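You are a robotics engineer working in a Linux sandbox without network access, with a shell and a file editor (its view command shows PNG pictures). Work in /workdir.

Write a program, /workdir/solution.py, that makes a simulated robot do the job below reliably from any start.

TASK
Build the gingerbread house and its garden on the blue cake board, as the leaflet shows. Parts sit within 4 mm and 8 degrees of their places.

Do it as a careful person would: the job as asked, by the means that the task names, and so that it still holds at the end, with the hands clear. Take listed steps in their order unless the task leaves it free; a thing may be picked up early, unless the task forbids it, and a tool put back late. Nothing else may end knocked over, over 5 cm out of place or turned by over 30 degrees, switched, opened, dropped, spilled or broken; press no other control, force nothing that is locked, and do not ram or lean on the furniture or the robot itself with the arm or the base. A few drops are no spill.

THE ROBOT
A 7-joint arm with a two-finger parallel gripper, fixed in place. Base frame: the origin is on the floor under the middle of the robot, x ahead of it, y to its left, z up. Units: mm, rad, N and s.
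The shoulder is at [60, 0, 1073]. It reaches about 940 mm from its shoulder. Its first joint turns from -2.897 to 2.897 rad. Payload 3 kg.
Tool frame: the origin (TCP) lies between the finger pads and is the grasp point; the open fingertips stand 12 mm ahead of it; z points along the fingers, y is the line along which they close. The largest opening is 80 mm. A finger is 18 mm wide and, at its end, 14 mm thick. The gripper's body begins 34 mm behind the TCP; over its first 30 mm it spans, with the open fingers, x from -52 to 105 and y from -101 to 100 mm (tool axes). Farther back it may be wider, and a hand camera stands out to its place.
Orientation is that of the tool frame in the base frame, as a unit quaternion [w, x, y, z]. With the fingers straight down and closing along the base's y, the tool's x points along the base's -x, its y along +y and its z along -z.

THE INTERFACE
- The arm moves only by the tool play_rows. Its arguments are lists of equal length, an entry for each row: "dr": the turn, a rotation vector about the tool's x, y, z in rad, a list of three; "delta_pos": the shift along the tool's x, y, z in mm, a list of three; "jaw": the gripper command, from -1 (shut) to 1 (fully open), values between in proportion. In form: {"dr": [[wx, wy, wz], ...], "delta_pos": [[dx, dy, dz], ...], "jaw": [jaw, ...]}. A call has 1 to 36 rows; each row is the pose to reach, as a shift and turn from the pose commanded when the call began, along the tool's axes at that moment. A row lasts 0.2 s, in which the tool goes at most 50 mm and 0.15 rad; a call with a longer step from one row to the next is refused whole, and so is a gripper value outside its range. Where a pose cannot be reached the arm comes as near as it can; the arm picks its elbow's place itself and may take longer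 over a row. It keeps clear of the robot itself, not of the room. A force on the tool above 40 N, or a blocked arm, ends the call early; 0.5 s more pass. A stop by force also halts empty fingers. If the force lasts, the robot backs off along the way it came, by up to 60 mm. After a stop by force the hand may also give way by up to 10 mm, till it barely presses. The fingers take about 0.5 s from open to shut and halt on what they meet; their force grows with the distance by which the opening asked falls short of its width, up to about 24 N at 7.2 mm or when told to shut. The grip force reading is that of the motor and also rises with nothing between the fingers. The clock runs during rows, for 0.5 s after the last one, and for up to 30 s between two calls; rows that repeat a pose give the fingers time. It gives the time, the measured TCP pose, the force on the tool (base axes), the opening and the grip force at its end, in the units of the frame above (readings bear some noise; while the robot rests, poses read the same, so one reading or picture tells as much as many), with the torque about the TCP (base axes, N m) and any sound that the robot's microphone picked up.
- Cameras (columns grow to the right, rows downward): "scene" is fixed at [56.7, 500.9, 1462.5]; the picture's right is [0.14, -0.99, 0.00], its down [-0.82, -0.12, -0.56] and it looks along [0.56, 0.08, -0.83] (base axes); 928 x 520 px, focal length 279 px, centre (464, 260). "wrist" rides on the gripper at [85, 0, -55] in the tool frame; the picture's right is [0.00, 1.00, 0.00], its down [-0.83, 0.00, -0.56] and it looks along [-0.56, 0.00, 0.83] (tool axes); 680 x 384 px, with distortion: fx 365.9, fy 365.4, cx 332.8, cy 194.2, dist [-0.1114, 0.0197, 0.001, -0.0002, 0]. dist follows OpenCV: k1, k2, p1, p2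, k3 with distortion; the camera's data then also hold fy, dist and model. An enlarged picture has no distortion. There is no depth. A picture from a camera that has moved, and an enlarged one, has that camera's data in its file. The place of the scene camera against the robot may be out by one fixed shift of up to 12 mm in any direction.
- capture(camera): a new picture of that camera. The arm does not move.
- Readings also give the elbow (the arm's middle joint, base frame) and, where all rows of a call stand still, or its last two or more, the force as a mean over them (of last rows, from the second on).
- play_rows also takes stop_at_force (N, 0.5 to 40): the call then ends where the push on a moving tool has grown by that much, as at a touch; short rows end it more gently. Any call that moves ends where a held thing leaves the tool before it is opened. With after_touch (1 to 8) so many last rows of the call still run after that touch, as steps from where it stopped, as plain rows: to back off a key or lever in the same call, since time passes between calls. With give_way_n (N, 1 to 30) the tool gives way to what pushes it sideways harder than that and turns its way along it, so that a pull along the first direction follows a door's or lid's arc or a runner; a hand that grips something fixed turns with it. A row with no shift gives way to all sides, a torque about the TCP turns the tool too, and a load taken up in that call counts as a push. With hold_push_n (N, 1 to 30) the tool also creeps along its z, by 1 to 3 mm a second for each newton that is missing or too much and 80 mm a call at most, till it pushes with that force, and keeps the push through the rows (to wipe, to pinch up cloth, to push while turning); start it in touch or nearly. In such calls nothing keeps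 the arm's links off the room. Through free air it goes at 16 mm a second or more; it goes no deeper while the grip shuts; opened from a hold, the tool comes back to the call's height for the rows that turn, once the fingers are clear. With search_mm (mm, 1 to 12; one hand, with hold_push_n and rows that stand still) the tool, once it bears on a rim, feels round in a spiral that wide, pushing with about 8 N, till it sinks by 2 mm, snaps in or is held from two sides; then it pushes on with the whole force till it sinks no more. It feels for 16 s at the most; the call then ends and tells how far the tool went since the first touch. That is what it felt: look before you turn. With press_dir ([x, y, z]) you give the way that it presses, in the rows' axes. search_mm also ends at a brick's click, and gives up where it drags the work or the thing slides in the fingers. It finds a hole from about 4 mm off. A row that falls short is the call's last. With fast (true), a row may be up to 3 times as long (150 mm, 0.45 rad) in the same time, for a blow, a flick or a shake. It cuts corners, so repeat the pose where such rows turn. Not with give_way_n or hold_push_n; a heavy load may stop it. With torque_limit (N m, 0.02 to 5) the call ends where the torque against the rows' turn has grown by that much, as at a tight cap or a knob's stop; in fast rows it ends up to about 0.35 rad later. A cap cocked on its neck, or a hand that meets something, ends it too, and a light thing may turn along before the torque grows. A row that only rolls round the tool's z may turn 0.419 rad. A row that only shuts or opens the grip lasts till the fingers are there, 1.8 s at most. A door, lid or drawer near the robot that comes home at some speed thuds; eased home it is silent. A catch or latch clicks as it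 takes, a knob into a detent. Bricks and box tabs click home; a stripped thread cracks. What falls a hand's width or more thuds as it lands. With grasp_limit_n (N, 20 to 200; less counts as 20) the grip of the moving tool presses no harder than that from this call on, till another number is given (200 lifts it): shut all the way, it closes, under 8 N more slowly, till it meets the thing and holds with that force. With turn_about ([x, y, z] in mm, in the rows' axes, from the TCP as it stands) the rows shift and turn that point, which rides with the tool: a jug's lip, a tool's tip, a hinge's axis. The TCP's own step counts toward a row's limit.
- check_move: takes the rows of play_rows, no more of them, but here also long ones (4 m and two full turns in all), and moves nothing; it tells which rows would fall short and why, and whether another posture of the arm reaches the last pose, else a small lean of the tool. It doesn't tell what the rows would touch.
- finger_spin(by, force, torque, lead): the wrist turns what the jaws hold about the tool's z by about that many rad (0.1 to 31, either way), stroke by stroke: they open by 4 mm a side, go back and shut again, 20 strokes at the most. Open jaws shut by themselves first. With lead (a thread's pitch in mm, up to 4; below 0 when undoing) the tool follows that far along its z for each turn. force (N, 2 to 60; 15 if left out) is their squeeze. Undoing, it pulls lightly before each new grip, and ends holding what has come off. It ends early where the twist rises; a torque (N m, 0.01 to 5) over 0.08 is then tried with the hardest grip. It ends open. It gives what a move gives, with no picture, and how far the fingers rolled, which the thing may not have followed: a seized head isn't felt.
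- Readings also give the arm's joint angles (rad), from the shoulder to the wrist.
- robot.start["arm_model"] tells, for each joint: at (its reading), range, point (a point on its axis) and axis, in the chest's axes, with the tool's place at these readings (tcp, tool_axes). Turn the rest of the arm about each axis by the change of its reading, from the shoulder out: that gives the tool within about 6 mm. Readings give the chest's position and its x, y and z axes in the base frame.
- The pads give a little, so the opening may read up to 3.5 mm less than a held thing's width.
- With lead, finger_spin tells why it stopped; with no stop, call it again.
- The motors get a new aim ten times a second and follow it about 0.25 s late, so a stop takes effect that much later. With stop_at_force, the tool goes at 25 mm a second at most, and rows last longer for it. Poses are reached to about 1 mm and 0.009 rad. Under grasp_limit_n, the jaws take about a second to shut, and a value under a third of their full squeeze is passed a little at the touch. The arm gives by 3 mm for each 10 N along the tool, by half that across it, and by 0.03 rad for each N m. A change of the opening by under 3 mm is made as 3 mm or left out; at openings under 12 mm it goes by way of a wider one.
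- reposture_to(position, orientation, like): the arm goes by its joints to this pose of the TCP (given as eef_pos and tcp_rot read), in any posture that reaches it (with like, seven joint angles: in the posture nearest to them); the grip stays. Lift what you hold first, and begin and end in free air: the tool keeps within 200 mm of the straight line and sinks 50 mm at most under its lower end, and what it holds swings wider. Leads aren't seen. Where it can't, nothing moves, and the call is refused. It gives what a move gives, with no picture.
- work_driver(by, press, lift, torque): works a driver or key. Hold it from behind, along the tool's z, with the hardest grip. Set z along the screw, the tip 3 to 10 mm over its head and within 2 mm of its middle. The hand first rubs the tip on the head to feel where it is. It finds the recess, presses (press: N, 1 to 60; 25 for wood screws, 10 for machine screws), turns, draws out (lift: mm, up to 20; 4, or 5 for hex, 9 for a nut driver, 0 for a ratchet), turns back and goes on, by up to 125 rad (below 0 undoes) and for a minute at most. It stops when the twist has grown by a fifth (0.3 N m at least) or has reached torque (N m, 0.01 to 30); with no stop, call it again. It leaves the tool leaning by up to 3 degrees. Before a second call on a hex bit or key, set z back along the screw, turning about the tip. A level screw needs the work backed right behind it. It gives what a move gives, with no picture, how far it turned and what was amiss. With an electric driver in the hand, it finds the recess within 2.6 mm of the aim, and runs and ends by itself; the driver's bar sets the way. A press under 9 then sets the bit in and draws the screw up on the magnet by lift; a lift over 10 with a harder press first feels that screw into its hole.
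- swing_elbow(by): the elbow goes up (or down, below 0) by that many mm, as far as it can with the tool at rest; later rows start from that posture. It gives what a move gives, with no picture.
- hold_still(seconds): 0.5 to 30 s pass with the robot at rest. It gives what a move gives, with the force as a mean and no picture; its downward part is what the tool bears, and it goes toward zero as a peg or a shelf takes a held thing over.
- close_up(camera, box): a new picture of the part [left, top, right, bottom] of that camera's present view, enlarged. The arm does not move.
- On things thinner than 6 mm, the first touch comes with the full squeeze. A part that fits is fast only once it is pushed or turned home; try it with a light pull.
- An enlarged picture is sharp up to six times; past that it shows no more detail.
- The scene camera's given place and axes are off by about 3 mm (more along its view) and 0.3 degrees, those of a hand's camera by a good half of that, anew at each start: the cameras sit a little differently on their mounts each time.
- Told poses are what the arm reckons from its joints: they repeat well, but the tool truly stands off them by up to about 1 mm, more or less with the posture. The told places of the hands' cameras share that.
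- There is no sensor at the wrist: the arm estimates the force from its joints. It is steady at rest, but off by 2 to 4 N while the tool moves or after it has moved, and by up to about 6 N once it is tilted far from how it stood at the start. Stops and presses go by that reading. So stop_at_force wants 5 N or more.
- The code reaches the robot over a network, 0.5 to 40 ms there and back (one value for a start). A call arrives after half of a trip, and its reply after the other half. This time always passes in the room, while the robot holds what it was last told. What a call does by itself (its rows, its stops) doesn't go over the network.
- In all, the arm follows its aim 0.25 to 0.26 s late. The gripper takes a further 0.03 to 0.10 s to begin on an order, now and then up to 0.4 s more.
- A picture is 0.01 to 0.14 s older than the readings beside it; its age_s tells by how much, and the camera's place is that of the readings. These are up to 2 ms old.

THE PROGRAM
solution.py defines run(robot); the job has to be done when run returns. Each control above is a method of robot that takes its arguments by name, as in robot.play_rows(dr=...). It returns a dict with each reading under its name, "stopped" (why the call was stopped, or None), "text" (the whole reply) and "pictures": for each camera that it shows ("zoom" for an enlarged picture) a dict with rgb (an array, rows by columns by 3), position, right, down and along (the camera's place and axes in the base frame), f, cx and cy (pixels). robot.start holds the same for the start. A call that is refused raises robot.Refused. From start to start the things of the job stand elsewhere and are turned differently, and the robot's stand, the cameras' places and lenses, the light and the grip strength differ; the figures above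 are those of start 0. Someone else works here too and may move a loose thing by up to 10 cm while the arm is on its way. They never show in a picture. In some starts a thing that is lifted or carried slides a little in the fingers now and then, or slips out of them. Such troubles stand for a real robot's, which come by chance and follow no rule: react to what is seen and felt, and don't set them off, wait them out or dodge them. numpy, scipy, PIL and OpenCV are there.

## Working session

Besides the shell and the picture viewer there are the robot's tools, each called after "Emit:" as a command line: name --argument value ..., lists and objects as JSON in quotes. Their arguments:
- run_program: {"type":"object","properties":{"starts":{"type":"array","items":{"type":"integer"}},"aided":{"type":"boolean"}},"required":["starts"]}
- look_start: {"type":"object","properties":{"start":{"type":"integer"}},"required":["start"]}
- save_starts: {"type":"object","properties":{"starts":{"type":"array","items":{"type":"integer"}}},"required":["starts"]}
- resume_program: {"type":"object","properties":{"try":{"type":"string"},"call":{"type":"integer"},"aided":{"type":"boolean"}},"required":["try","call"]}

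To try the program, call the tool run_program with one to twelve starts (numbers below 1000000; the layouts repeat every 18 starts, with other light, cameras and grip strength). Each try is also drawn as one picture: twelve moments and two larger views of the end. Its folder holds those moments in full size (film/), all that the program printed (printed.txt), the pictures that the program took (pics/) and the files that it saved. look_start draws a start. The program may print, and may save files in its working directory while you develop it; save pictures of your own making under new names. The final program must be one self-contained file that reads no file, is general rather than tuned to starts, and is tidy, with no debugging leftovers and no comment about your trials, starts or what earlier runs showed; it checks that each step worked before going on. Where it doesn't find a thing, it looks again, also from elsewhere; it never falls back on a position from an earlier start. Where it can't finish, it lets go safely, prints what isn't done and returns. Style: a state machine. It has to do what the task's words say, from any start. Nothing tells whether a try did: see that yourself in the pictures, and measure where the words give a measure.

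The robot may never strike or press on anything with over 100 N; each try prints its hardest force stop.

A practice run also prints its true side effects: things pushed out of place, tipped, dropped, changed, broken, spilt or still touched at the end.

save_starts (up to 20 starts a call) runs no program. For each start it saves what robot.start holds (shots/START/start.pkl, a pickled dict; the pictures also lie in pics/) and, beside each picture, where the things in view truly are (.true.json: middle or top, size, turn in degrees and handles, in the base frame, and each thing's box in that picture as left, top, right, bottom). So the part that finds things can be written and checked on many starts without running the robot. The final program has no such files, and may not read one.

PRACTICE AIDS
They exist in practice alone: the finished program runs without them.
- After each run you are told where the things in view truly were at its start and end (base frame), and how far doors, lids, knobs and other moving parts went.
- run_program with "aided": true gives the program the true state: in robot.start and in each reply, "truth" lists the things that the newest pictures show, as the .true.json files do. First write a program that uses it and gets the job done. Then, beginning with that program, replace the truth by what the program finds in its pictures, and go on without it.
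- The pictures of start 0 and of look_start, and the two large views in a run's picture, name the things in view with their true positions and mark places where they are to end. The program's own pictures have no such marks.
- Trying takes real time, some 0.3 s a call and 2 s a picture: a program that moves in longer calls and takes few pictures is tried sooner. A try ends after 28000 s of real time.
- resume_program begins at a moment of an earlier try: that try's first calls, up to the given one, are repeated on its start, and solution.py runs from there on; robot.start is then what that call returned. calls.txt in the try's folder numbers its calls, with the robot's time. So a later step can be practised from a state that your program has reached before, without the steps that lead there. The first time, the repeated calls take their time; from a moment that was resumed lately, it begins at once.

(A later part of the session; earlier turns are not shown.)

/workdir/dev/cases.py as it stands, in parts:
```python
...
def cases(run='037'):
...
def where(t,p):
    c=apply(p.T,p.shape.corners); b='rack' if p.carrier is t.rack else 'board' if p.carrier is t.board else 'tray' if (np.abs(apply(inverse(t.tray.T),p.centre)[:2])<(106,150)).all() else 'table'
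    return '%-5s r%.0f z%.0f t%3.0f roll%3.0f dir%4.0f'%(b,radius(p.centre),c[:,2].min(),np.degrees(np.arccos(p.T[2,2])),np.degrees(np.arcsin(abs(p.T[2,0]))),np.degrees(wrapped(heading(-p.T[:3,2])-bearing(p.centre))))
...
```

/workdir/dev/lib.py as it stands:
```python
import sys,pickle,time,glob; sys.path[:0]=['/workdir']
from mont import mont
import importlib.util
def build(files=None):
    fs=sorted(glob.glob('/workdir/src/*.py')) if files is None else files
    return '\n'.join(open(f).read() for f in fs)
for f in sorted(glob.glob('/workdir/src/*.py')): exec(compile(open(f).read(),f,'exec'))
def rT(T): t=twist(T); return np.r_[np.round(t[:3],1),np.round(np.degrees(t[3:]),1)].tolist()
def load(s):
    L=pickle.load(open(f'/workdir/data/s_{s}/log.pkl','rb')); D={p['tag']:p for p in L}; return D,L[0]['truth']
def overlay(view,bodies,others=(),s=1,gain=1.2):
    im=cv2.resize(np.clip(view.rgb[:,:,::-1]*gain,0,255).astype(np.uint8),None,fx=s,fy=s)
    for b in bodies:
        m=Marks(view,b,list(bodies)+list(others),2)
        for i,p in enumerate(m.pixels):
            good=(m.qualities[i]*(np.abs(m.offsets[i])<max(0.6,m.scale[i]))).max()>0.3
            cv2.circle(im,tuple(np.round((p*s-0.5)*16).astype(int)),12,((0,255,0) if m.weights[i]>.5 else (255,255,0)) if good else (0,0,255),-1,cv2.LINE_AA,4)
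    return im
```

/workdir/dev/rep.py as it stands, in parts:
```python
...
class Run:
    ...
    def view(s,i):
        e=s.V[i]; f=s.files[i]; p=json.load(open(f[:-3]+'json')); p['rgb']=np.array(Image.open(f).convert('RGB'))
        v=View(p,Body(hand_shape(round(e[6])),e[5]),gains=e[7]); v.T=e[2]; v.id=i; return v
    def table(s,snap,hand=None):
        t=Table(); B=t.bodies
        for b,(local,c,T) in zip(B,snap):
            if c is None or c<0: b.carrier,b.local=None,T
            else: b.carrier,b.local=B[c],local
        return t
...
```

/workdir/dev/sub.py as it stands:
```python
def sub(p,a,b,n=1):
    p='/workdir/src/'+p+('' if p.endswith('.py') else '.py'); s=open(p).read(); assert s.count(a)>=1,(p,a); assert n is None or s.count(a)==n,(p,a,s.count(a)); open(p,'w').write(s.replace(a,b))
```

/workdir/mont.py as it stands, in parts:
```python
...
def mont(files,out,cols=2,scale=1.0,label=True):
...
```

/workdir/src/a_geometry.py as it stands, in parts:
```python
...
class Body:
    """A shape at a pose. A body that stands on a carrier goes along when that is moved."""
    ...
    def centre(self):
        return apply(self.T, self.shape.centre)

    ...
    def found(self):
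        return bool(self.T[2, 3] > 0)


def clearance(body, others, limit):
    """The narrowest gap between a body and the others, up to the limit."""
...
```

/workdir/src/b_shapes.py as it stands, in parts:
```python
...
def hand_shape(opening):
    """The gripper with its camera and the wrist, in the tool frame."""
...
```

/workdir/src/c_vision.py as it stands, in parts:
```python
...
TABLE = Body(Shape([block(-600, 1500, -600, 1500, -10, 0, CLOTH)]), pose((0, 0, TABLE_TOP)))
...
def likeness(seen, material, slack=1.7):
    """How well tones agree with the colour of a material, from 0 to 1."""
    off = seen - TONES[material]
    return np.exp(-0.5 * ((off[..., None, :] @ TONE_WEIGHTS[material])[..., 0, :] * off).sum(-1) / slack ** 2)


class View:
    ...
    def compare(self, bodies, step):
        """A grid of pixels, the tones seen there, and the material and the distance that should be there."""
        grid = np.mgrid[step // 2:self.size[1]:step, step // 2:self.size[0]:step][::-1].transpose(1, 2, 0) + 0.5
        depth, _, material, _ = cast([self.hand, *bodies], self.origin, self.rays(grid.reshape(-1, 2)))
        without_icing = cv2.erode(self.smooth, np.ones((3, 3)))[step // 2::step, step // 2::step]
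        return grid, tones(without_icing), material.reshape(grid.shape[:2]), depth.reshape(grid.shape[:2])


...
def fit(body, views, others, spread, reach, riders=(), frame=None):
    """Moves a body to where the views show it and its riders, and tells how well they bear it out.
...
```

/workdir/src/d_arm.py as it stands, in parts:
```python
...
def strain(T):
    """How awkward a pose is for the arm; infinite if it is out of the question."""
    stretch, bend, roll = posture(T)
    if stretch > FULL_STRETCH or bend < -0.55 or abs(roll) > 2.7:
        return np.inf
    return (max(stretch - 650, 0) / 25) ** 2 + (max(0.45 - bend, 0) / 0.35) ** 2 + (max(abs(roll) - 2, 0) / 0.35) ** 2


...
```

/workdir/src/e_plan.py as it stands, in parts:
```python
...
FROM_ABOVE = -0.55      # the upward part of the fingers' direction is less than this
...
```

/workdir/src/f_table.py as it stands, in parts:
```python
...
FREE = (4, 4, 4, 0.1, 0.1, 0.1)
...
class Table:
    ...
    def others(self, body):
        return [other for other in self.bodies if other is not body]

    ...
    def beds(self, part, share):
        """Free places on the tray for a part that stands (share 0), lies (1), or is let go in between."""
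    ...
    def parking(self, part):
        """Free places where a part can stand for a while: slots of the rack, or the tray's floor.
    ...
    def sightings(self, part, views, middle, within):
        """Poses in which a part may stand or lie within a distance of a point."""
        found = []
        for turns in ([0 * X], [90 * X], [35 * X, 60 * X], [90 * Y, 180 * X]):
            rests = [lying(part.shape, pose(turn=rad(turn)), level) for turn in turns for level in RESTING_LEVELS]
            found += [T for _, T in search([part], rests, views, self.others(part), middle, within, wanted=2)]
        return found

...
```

View /workdir/m.png

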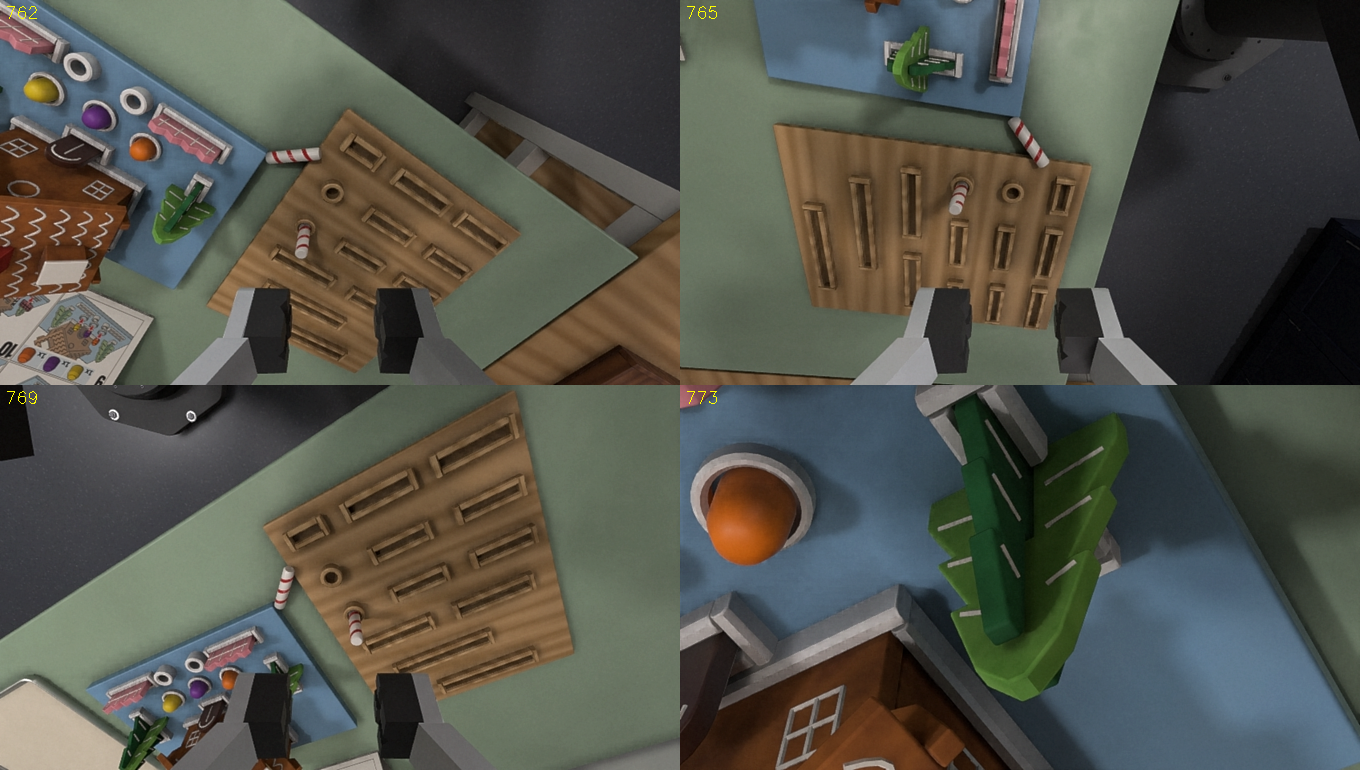

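```bash
cd /workdir/dev; cat > stk2.py <<'E'
from rep import *
run,ids=sys.argv[1],[int(a) for a in sys.argv[2:]]
r=Run(run); V=[r.view(i) for i in ids]; t=r.table(r.V[ids[-1]][9]); st=[s for s in r.S if s[2]<=ids[0]][-1]; p=t.parts[st[3]['plan']['part']]
tr=[x for x in r.V[ids[-1]][10] if 'stick' in x['name']]; print(tr)
for T in t.sightings(p,V,p.centre,220):
    p0=p.T; p.T=T; c=p.centre; s=fit(p,V,t.bodies,FREE,9); print(c.round(0),'tilt %.0f'%np.degrees(np.arccos(T[2,2])),'%.2f'%s,p.centre.round(0)); p.T=p0
ims=[]
for v in V:
    grid,seen,material,depth=v.compare(t.others(p),2)
    explained=np.maximum(likeness(seen,material)*(material>=0),0.25)
    for k in (WHITE,RED):
        g=likeness(seen,k,1.3)-explained
        ims.append(cv2.cvtColor(cv2.resize((np.clip(g*0.5+0.5,0,1)*255).astype(np.uint8),(680,384),interpolation=0),cv2.COLOR_GRAY2BGR))
mont(ims,'/workdir/m.png',2,0.9)
E
python3 stk2.py 038_start138 762 765 769
```

```text
[{'name': 'candy stick', 'centre': [216.0, 516.0, 751.0], 'size': [12.0, 12.0, 56.0], 'yaw': 173.0, 'tilt': 101, 'foot_top_z': [740.0, 763.0]}, {'name': 'candy stick', 'centre': [224.0, 597.0, 778.0], 'size': [12.0, 12.0, 56.0], 'yaw': -47.0, 'tilt': 0, 'foot_top_z': [750.0, 806.0]}]
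[ -1. 526. 770.] tilt 0 0.17 [  4. 525. 767.]
[  7. 520. 780.] tilt nan 0.17 [ 10. 520. 780.]
[-20. 555. 748.] tilt 90 0.12 [-18. 558. 749.]
[-22. 565. 748.] tilt 90 0.10 [-21. 566. 748.]
[-14. 551. 761.] tilt 60 0.13 [-13. 551. 759.]
[ -1. 538. 788.] tilt 35 0.10 [  3. 536. 787.]
[342. 547. 770.] tilt 180 0.00 [342. 547. 770.]
[ -4. 564. 770.] tilt 180 0.25 [ -1. 565. 771.]/workdir/dev/stk2.py:6: RuntimeWarning: invalid value encountered in arccos
  p0=p.T; p.T=T; c=p.centre; s=fit(p,V,t.bodies,FREE,9); print(c.round(0),'tilt %.0f'%np.degrees(np.arccos(T[2,2])),'%.2f'%s,p.centre.round(0)); p.T=p0
```

View /workdir/m.png

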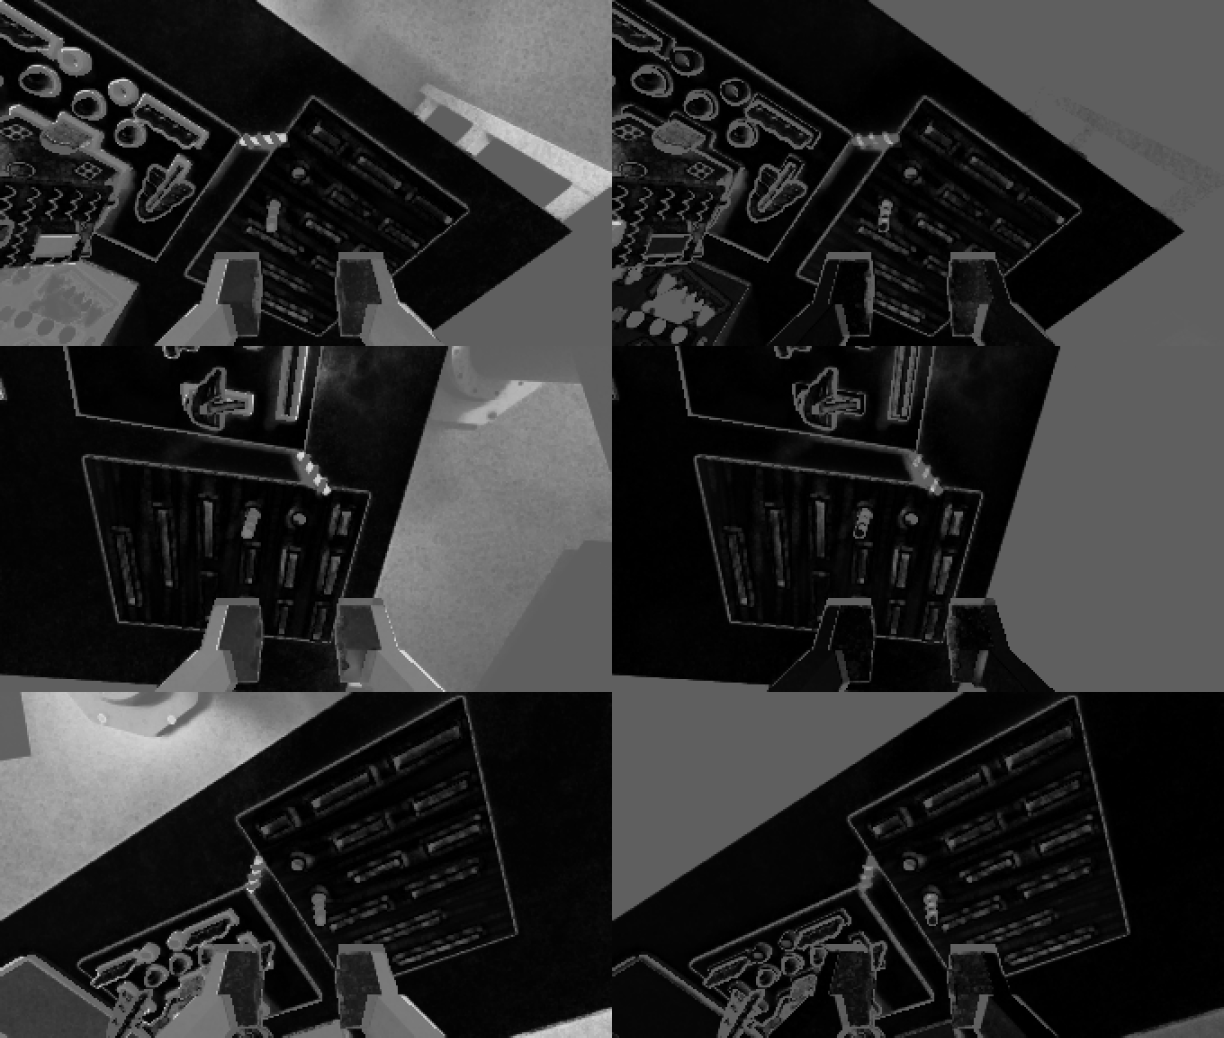

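```bash
cd /workdir/dev; cat sub.py; cat > /tmp/e.py <<'E'
from sub import sub
sub('c_vision','''            # The sheen on the floor is white too, but in far larger patches.
            patch = round(100 * view.focal / np.linalg.norm(view.origin - middle) / step)
            gains[0] -= 4 * cv2.blur(np.maximum(gains[0], 0), (patch, patch))
''','''            # Much else is white too; a candy stick is told by the red stripes that go with it.
            stripes = np.maximum(likeness(seen, RED), likeness(seen, PINK)) - explained
            patch = np.ones([round(16 * view.focal / np.linalg.norm(view.origin - middle) / step)] * 2)
            both = np.minimum(cv2.dilate(gains[0], patch), cv2.dilate(stripes, patch))
            gains[0] = np.minimum(np.maximum(gains[0], stripes) * 2, both * 2)
''')
E
PYTHONPATH=. python3 /tmp/e.py
sed -i 's/^    for k in (WHITE,RED):/    stripes=np.maximum(likeness(seen,RED),likeness(seen,PINK))-explained; w=likeness(seen,WHITE,1.3)-explained; patch=np.ones((8,8)); both=np.minimum(cv2.dilate(w,patch),cv2.dilate(stripes,patch))\n    for g in (stripes,2*np.minimum(np.maximum(w,stripes),both)):/; /g=likeness(seen,k,1.3)-explained/d' stk2.py
python3 stk2.py 038_start138 762 765 769 2>/dev/null; cp ../m.png ../m1.png; for a in "037_start120 1160 1163 1167" "037_start122 1253 1256 1260" "037_start123 1158 1161 1165" "037_start125 1467 1470 1474"; do python3 stk2.py $a 2>/dev/null; done
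```

```text
def sub(p,a,b,n=1):
    p='/workdir/src/'+p+('' if p.endswith('.py') else '.py'); s=open(p).read(); assert s.count(a)>=1,(p,a); assert n is None or s.count(a)==n,(p,a,s.count(a)); open(p,'w').write(s.replace(a,b))
[{'name': 'candy stick', 'centre': [216.0, 516.0, 751.0], 'size': [12.0, 12.0, 56.0], 'yaw': 173.0, 'tilt': 101, 'foot_top_z': [740.0, 763.0]}, {'name': 'candy stick', 'centre': [224.0, 597.0, 778.0], 'size': [12.0, 12.0, 56.0], 'yaw': -47.0, 'tilt': 0, 'foot_top_z': [750.0, 806.0]}]
[207. 514. 770.] tilt 0 0.31 [207. 513. 768.]
[295. 473. 770.] tilt 0 0.11 [294. 474. 771.]
[217. 516. 748.] tilt 90 0.61 [217. 514. 752.]
[221. 515. 748.] tilt 90 0.51 [217. 514. 757.]
[214. 512. 761.] tilt 60 0.47 [217. 513. 755.]
[216. 513. 761.] tilt 60 0.34 [217. 514. 759.]
[222. 515. 748.] tilt 90 0.52 [217. 514. 756.]
[221. 514. 748.] tilt 90 0.61 [217. 514. 752.]
[{'name': 'candy stick', 'centre': [254.0, 506.0, 782.0], 'size': [12.0, 12.0, 56.0], 'yaw': -116.0, 'tilt': 0, 'foot_top_z': [754.0, 810.0]}, {'name': 'candy stick', 'centre': [225.0, 597.0, 778.0], 'size': [12.0, 12.0, 56.0], 'yaw': -47.0, 'tilt': 0, 'foot_top_z': [750.0, 806.0]}]
[257. 507. 770.] tilt 0 0.85 [255. 506. 781.]
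[256. 506. 780.] tilt 0 0.86 [255. 506. 781.]
[410. 361. 748.] tilt 90 0.00 [410. 361. 748.]
[411. 361. 748.] tilt 90 0.00 [411. 361. 748.]
[413. 351. 761.] tilt 60 0.53 [410. 348. 760.]
[259. 517. 768.] tilt 35 0.19 [258. 518. 767.]
[257. 506. 770.] tilt 180 0.86 [255. 506. 781.]
[256. 507. 770.] tilt 180 0.86 [255. 506. 781.]
[{'name': 'candy stick', 'centre': [339.0, 571.0, 746.0], 'size': [12.0, 12.0, 56.0], 'yaw': 116.0, 'tilt': 90, 'foot_top_z': [738.0, 754.0]}, {'name': 'candy stick', 'centre': [259.0, 562.0, 778.0], 'size': [12.0, 12.0, 56.0], 'yaw': -45.0, 'tilt': 2, 'foot_top_z': [750.0, 807.0]}]
[466. 452. 770.] tilt 0 0.00 [466. 452. 770.]
[453. 434. 790.] tilt 0 0.00 [453. 434. 790.]
[341. 570. 748.] tilt 90 0.61 [338. 571. 747.]
[337. 569. 748.] tilt 90 0.63 [338. 571. 746.]
[462. 455. 781.] tilt 60 0.64 [460. 453. 781.]
[449. 443. 761.] tilt 60 0.36 [450. 443. 761.]
[338. 570. 748.] tilt 90 0.61 [338. 571. 747.]
[335. 568. 748.] tilt 90 0.61 [338. 571. 747.]
[{'name': 'candy stick', 'centre': [260.0, 565.0, 758.0], 'size': [12.0, 12.0, 56.0], 'yaw': -117.0, 'tilt': 85, 'foot_top_z': [749.0, 768.0]}, {'name': 'candy stick', 'centre': [266.0, 634.0, 778.0], 'size': [12.0, 12.0, 56.0], 'yaw': -46.0, 'tilt': 0, 'foot_top_z': [750.0, 806.0]}]
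[433. 534. 790.] tilt 0 0.16 [436. 535. 791.]
[458. 525. 780.] tilt 0 0.00 [458. 525. 780.]
[261. 565. 758.] tilt 90 0.68 [261. 564. 759.]
[261. 565. 758.] tilt 90 0.68 [261. 564. 759.]
[260. 564. 761.] tilt 60 0.53 [263. 568. 751.]
[262. 563. 761.] tilt 60 0.67 [261. 565. 760.]
[260. 566. 758.] tilt 90 0.68 [261. 564. 759.]
[262. 564. 758.] tilt 90 0.68 [261. 564. 759.]
[{'name': 'candy stick', 'centre': [261.0, 500.0, 778.0], 'size': [12.0, 12.0, 56.0], 'yaw': -44.0, 'tilt': 0, 'foot_top_z': [750.0, 806.0]}, {'name': 'candy stick', 'centre': [363.0, 466.0, 782.0], 'size': [12.0, 12.0, 56.0], 'yaw': -113.0, 'tilt': 0, 'foot_top_z': [754.0, 811.0]}]
[364. 465. 780.] tilt 0 0.83 [362. 466. 783.]
[363. 466. 780.] tilt 0 0.84 [363. 466. 783.]
[518. 312. 748.] tilt 90 0.00 [518. 312. 748.]
[518. 312. 748.] tilt 90 0.00 [518. 312. 748.]
[527. 305. 761.] tilt 60 0.00 [527. 305. 761.]
[523. 308. 761.] tilt 60 0.00 [522. 308. 760.]
[363. 466. 780.] tilt 180 0.84 [362. 466. 783.]
[363. 467. 770.] tilt 180 0.70 [363. 466. 770.]
```

View /workdir/m1.png

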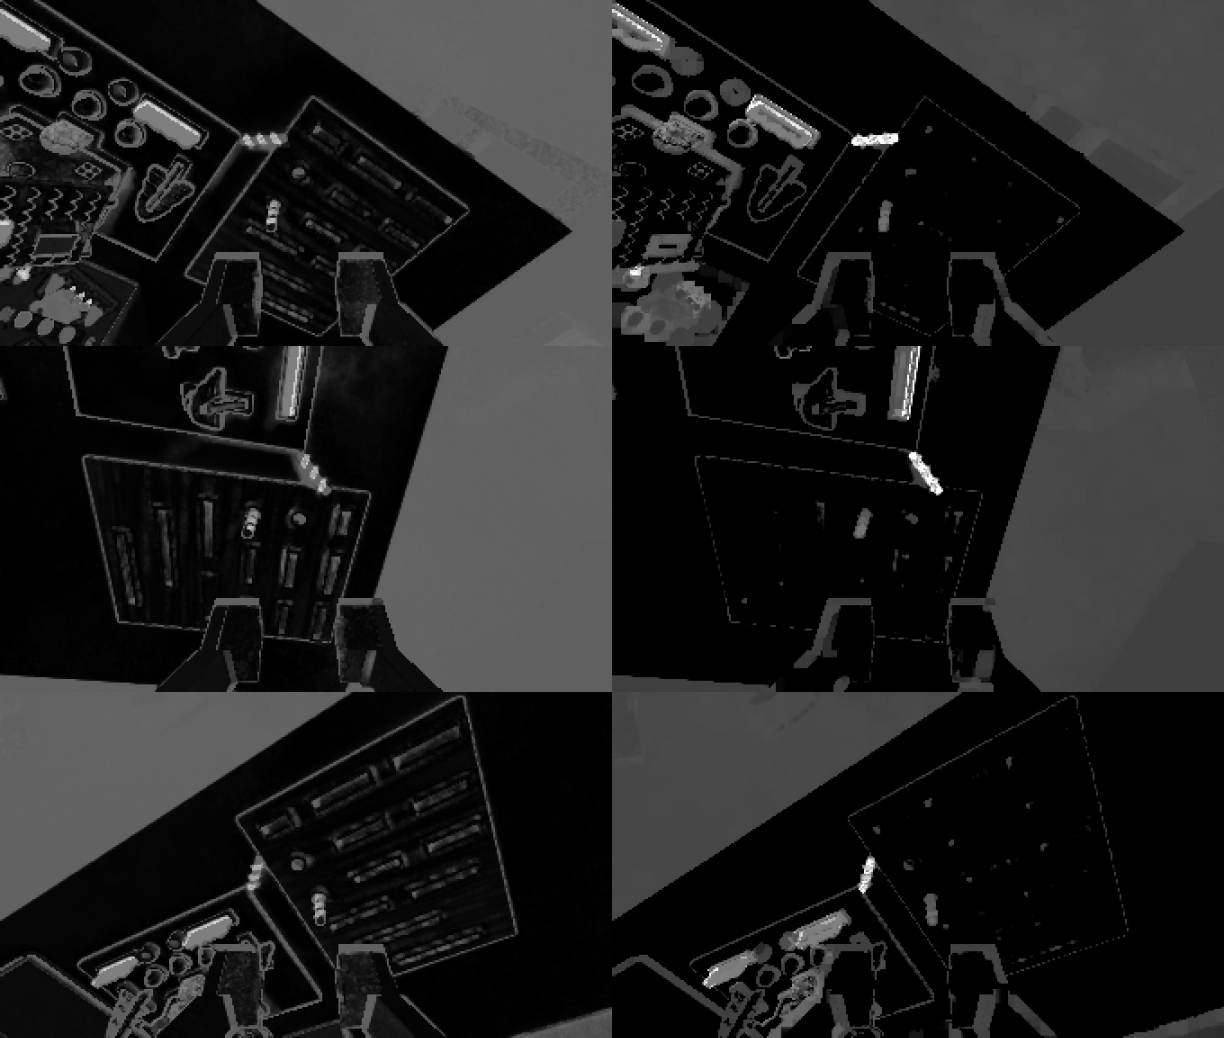

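```bash
cd /workdir/dev; cat cases.py; cat dry.py | head -30; cat ex16.py
```

```text
from rep import *
def cases(run='037'):
    f=f'/workdir/data/cases_{run}.pkl'
    if not os.path.exists(f):
        out=[]
        for d in sorted(glob.glob(f'/workdir/runs/{run}*')):
            r=Run(d); seen=set()
            for a,b in zip(r.S,r.S[1:]):
                if a[1]=='examine':
                    i=a[3]['plan']['part']; T=b[3]['snap'][5+i][2]
                    if T[2,2]<0.85 and i not in seen:
                        seen.add(i); out.append((d[-3:],b[2],i,b[3]))
        pickle.dump(out,open(f,'wb'))
    for s,call,i,st in pickle.load(open(f,'rb')):
        t=Run.table(None,st['snap']); steps=leaflet_steps(t.board); S=[x for y in steps for x in y]
        for x,(p,n) in zip(S,st['seats']): x.part=None if p is None else t.parts[p]
        yield s,call,t,t.parts[i],S
def where(t,p):
    c=apply(p.T,p.shape.corners); b='rack' if p.carrier is t.rack else 'board' if p.carrier is t.board else 'tray' if (np.abs(apply(inverse(t.tray.T),p.centre)[:2])<(106,150)).all() else 'table'
    return '%-5s r%.0f z%.0f t%3.0f roll%3.0f dir%4.0f'%(b,radius(p.centre),c[:,2].min(),np.degrees(np.arccos(p.T[2,2])),np.degrees(np.arcsin(abs(p.T[2,0]))),np.degrees(wrapped(heading(-p.T[:3,2])-bearing(p.centre))))
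if __name__=='__main__':
  for s,call,t,p,S in cases():
    obst=t.others(p); res=[]
    for g in p.kind.spare_grips:
        T=p.T@g.pose
        if T[2,2]>-0.55: continue
        H=Body(hand_shape(round(min(g.width+6,80))),T)
        cl=[(clearance(H,[o],8),getattr(o,'name',None) or {id(TABLE):'TABLE',id(t.rack):'rack',id(t.board):'board',id(t.tray):'tray',id(t.leaflet):'leaf'}[id(o)]) for o in obst]
        res.append((min(cl),strain(T)))
    good=[x for x in res if x[0][0]>1 and x[1]<np.inf]
    n=next(plans([p],t.parking(p),t.bodies),None) if good else None
    print(s,call,'%-7s'%p.name[:6],where(t,p),'|',len(res),'strainok',sum(x[1]<np.inf for x in res),'best %.1f %s'%max(res)[0] if res else '', 'PLAN' if n else 'noplace' if good else '',flush=True)
"""dry.py first last starts... : offline plans for steps first..last"""
from rep import *
SRC={**{s:'025_start%d'%s for s in (0,4,6,8,9,10,14,15)},**{s:'024_start%d'%s for s in (1,2,3,5,7)},**{s:'027_start%d'%s for s in (11,12,13,16,17)}}
def first_table(s):
    f=f'/workdir/data/snap_{s}.pkl'
    if not os.path.exists(f):
        L=pickle.load(open(f'/workdir/runs/{SRC[s]}/log.pkl','rb')); S=[e for e in L if e[0]=='state' and e[1] in('choose','_exp')]
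        pickle.dump(S[0][3]['snap'],open(f,'wb'))
    return Run.table(None,pickle.load(open(f,'rb')))
def descr(p):
    pk,pl=p.pick(),p.place()
    return '%s t%.0f/%.0f z%.0f s%.0f/%.0f b%.1f/%.1f o%.0f/%.0f%s'%(p.part.name[:3],np.degrees(np.arccos(min(1,-pk[2,2]))),np.degrees(np.arccos(min(1,-pl[2,2]))),apply(p.grip.pose@PADS,[0,0,0])[2],max(posture(pk)[0],posture(p.pick(HOVER))[0]),posture(pl)[0],posture(pk)[1],posture(pl)[1],p.pick_opening-p.grip.width,p.place_opening-p.grip.width,(' L%.0f'%np.degrees(twist(p.grip.tipped)[3]) if p.grip.span>p.grip.width else '')+' w%g'%p.grip.width)
def ok(p): return strain(p.pick(HOVER))<np.inf and strain(p.place(HOVER))<np.inf
if __name__=='__main__':
  a,b=int(sys.argv[1]),int(sys.argv[2])
  for s in map(int,sys.argv[3:] or range(18)):
    t=first_table(s); steps=leaflet_steps(t.board); out=[]; t0=time.time(); used=[]
    for k,step in enumerate(steps[:b+1]):
        while any(not x.part for x in step):
            seats=[x for x in step if not x.part]; parts=[p for p in t.parts if p not in used and p.name in [x.name for x in seats]]
            p=None
            if k>=a:
                p=next((p for p in plans(parts,seats,t.bodies) if ok(p)),None)
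                if not p:
                    class J:
                        table=t
                        def first_workable(s,c): return next((p for p in c if ok(p)),None)
                    q=J().first_workable(Job.detours(J(),parts,seats))
                    if q:
                        out.append('PARK '+descr(q)+' at %s'%rT(inverse(t.tray.T)@q.seated)); q.part.put(q.seated,None); continue

_rng = np.random.default_rng()
_carry, _play, _finish = Job.carry, Arm._play, Job.finish
_dropped = []
def carry(self):
    p = self.plan
    if p.seat in self.seats and p.part not in _dropped and p.part.name not in ('gable',):
        _dropped.append(p.part); _CUR['drop'] = _rng.uniform(15, 190)
    return _carry(self)
Job.carry = carry
def _play2(self, poses, **options):
    far = _CUR.pop('drop', None)
    if far is None: return _play(self, poses, **options)
    P = np.array([T[:3, 3] for T in poses]); s = np.cumsum(np.linalg.norm(np.diff(np.vstack([self.T[:3, 3], P]), axis=0), axis=1))
    k = min(int(np.searchsorted(s, far)), len(poses) - 4, 26)
    rows = self._rows(poses[:k + 3]); rows['jaw'][k:] = [min(self.width + 6, 80) / 40 - 1] * 3
    _say('DROP', _CUR['job'].plan.part.name, 'at %.0f mm, z %.0f' % (s[k], P[k, 2]))
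    self._note(self.robot.play_rows(**rows)); self.commanded = self.T
    o = self.opening; self.jaws(o)
    return False
Arm._play = _play2
def finish(self):
    if not self.open_seats or not self.plan: return _finish(self)
    used = [s.part for s in self.seats]; seats = self.open_seats
    left = [p for p in self.table.parts if p not in used and p.name in [s.name for s in seats]]
    part = next((p for p in left if p in _dropped), left[0]); seat = next(s for s in seats if s.name == part.name)
    _say('SKIP', part.name, _r(part.T), 'tilt %.0f' % np.degrees(np.arccos(min(1, part.T[2, 2]))), 'on', _name(part.carrier) if part.carrier else None, 'tries', seat.tries)
    seat.part = part
    for s in seats: s.tries = 0
    for s in self.seats:
        if s.mate is seat: s.part = next(p for p in self.table.parts if p.name == s.name and p not in used)
    return self.choose
Job.finish = finish
```

```bash
cd /workdir/dev; cat > /tmp/e.py <<'E'
from sub import sub
sub('f_table','''        A pose that keeps to its guess, and one that is upright, get the benefit of the doubt."""''','''        A pose that keeps to its guess, and one that is upright, get the benefit of the doubt;
        one that runs into other things does not."""''')
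sub('f_table','''                found.append((support + credit - 0.06 * (part.T[2, 2] < 0.7), part.T))
''','''                overlap = max(-clearance(part, self.others(part), 1) - 2.5, 0)
                found.append((support + credit - 0.06 * part.fallen - 0.1 * overlap, part.T))
''')
E
PYTHONPATH=. python3 /tmp/e.py; cat > c3.py <<'E'
from cases import *
for s,call,t,p,S in cases():
    obst=t.others(p); res=[]
    for g in p.grips:
        T=p.T@g.tipped@g.pose
        H=Body(hand_shape(round(min(g.width+6,80))),T)
        cl=[(clearance(H,[o],8),getattr(o,'name',None) or {id(TABLE):'TABLE',id(t.rack):'rack',id(t.board):'board',id(t.tray):'tray',id(t.leaflet):'leaf'}[id(o)]) for o in obst]
        up=(g.tipped@g.pose)[2,2]<FROM_ABOVE
        res.append((min(cl),strain(T),up))
    def b(L): return '%d/%d best %4.1f %-6s'%(sum(x[0][0]>1 for x in L),len(L),*max(L)[0]) if L else '-'
    print(s,call,'%-6s'%p.name[:6],where(t,p),'| all',b([x for x in res if x[1]<np.inf]),'| erect',b([x for x in res if x[1]<np.inf and x[2]]),'| beds',len(t.beds(p,1)),'park',len(t.parking(p)),flush=True)
E
timeout 560 python3 c3.py 2>&1 | cut -c1-170
```

```text
120 128 wall   table r686 z749 t 89 roll  3 dir 142 | all 10/78 best  5.2 rack   | erect - | beds 12 park 3
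120 168 wall   rack  r714 z759 t 90 roll  0 dir 137 | all 22/75 best  2.7 wall   | erect - | beds 12 park 4
120 212 door   board r531 z762 t 90 roll  0 dir  74 | all 35/105 best  6.8 board  | erect 0/30 best -14.2 gable  | beds 37 park 4
120 639 dark t table r474 z740 t 90 roll  0 dir  92 | all 36/103 best  2.3 TABLE  | erect 5/31 best  2.1 TABLE  | beds 143 park 4
120 680 dark t rack  r688 z750 t 74 roll  1 dir 142 | all 0/80 best -0.4 pale tree | erect 0/26 best -4.2 rack   | beds 143 park 5
120 771 purple table r375 z740 t 94 roll  0 dir  74 | all 57/72 best  7.0 TABLE  | erect 11/16 best  6.6 TABLE  | beds 224 park 224
120 1019 fence  rack  r646 z749 t 74 roll  6 dir 160 | all 18/81 best  4.3 rack   | erect 0/27 best -2.2 pale tree | beds 224 park 4
121 296 door   board r446 z763 t 90 roll  0 dir  89 | all 20/105 best  6.9 board  | erect 0/30 best -12.9 gable  | beds 41 park 5
121 611 dark t table r429 z739 t 91 roll  1 dir-128 | all 0/58 best  0.5 rack   | erect 0/31 best  0.5 rack   | beds 107 park 5
121 928 purple table r402 z740 t 92 roll  0 dir 132 | all 39/68 best  7.6 TABLE  | erect 3/20 best  1.7 dark tree | beds 200 park 200
121 1228 fence  rack  r469 z759 t 90 roll  0 dir 167 | all 23/81 best  4.1 rack   | erect 9/27 best  4.1 rack   | beds 224 park 5
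122 561 chimne table r514 z739 t 74 roll  0 dir 106 | all 9/29 best  2.7 purple gumdrop | erect 9/11 best  2.7 purple gumdrop | beds 363 park 371
122 765 pale t rack  r614 z750 t 64 roll 64 dir  61 | all - | erect - | beds 121 park 7
122 950 yellow board r676 z761 t 96 roll  0 dir-176 | all 11/84 best  2.5 board  | erect - | beds 208 park 208
123 133 wall   rack  r723 z749 t167 roll  0 dir 151 | all - | erect - | beds 8 park 3
123 257 door   board r594 z754 t 96 roll 21 dir 134 | all 0/87 best -3.7 board  | erect 0/18 best -17.1 gable  | beds 38 park 4
123 485 chimne board r682 z753 t100 roll 80 dir -96 | all 0/34 best -9.9 roof   | erect 0/4 best -14.4 gable  | beds 397 park 403
123 578 dark t table r507 z740 t 90 roll  0 dir  15 | all 22/81 best  2.0 TABLE  | erect - | beds 157 park 4
123 616 dark t rack  r653 z755 t101 roll 27 dir  73 | all 0/81 best -6.4 pale tree | erect - | beds 157 park 5
123 713 yellow table r595 z739 t 90 roll  0 dir -57 | all 12/67 best  2.5 tray   | erect 0/3 best -17.8 roof   | beds 208 park 208
123 751 purple tray  r542 z744 t 93 roll  0 dir-104 | all 0/85 best  0.5 tray   | erect 0/17 best -0.7 tray   | beds 224 park 224
123 959 fence  rack  r687 z751 t 63 roll  6 dir -53 | all 14/67 best  2.7 dark tree | erect 12/31 best  2.7 dark tree | beds 216 park 4
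123 1008 fence  table r545 z746 t 90 roll  4 dir -26 | all 0/81 best -1.6 rack   | erect - | beds 216 park 4
124 218 wall   rack  r703 z757 t 82 roll  0 dir -34 | all 3/90 best  3.5 rack   | erect 0/27 best -8.4 pale tree | beds 2 park 4
124 260 door   rack  r535 z750 t 90 roll  1 dir-180 | all 14/99 best  2.3 rack   | erect 0/30 best -13.0 dark tree | beds 24 park 4
124 668 chimne table r566 z744 t106 roll 74 dir 106 | all 36/36 best  8.0 TABLE  | erect 3/3 best  8.0 TABLE  | beds 293 park 311
124 809 dark t table r502 z740 t104 roll 76 dir  89 | all - | erect - | beds 104 park 4
124 928 pale t rack  r589 z750 t 53 roll  0 dir -66 | all 0/73 best -1.9 fence  | erect 0/37 best -1.9 fence  | beds 89 park 5
124 1013 purple tray  r673 z744 t 93 roll  0 dir-165 | all 62/76 best  6.3 tray   | erect - | beds 206 park 210
125 243 wall   rack  r701 z757 t 89 roll  0 dir 154 | all 9/96 best  6.1 rack   | erect - | beds 2 park 4
125 285 door   table r458 z740 t 74 roll  0 dir-110 | all 27/85 best  6.9 TABLE  | erect 3/30 best  5.2 TABLE  | beds 25 park 3
125 490 chimne tray  r566 z744 t101 roll 79 dir  72 | all 33/35 best  8.0 TABLE  | erect 3/5 best  8.0 TABLE  | beds 311 park 319
125 630 dark t table r491 z740 t 91 roll  0 dir  59 | all 0/54 best -2.0 board  | erect - | beds 114 park 3
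125 668 dark t rack  r642 z750 t 89 roll 24 dir 143 | all 0/83 best -4.2 rack   | erect 0/29 best -4.4 pale tree | beds 114 park 4
125 718 yellow table r452 z740 t 89 roll  0 dir  45 | all 44/60 best  6.9 TABLE  | erect - | beds 176 park 176
125 799 purple tray  r624 z738 t 42 roll  0 dir 104 | all 29/131 best  6.5 tray   | erect 23/103 best  6.5 tray   | beds 224 park 224
```

```bash
cd /workdir/dev; cat top.py; python3 - <<'E'
import cv2,glob,numpy as np
ims=[cv2.imread(sorted(glob.glob(f'/workdir/runs/038_start{s}/pics/*_zoom.png'),key=lambda f:int(f.split('/')[-1].split('_')[0]))[0]) for s in (130,134,136,141)]
print(ims[0].shape)
ims=[cv2.resize(i[40:400,200:840],(640,360)) for i in ims]
cv2.imwrite('/workdir/m.png',np.vstack([np.hstack(ims[:2]),np.hstack(ims[2:])]))
E
```

```text
from rep import *
ims=[]
for run in sys.argv[1:]:
    r=Run(run); st=[s for s in r.S if s[1]=='choose'][0]; t=r.table(st[3]['snap']); ids=[i for i in sorted(r.V) if i<=st[2]][1:]
    xs=np.arange(1100,-300,-4.); ys=np.arange(1100,-300,-4.)
    P=np.stack([*np.meshgrid(xs,ys,indexing='ij'),np.full((len(xs),len(ys)),TABLE_TOP)],-1)
    im=np.zeros(P.shape,np.uint8); bare=np.zeros(P.shape[:2],bool)
    for i in ids:
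        v=r.view(i); px,d=v.project(P); ok=v.holds(px,3)&(d>50)
        hand=cast([v.hand],v.origin,unit(P.reshape(-1,3)-v.origin))[1].reshape(ok.shape)>=0; ok&=~hand
        c=v.sample(px); im[ok]=np.clip(c[ok][:,::-1],0,255); bare|=ok&(likeness(tones(c),CLOTH)>0.5)
    b=im.copy(); b[bare]=(255,0,255); cv2.circle(b,(275,260),100,(0,255,255),1); cv2.circle(b,(275,260),175,(0,255,255),1)
    ims+= [im,b]
mont(ims,'/workdir/m.png',4,1.05)
(520, 928, 3)
```

View /workdir/m.png

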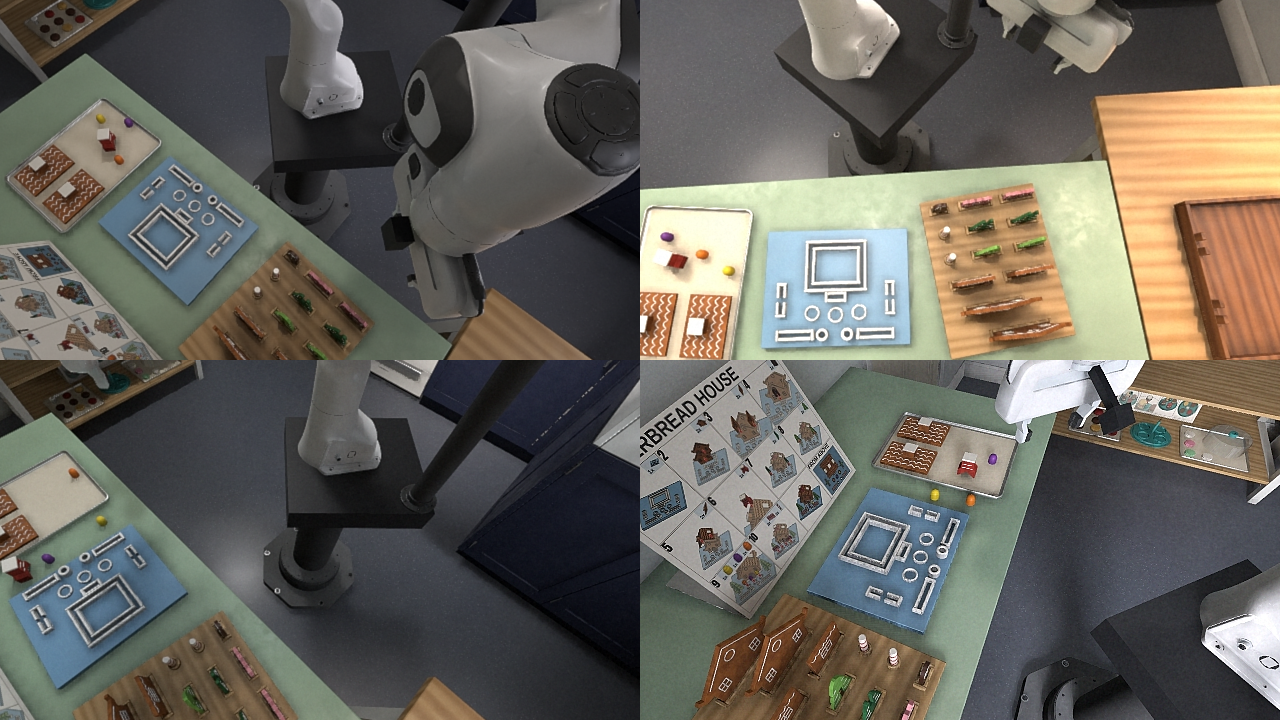

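```bash
cd /workdir/dev; python3 top.py 038_start130 038_start136 038_start139 038_start141
```

```text
(no output)
```

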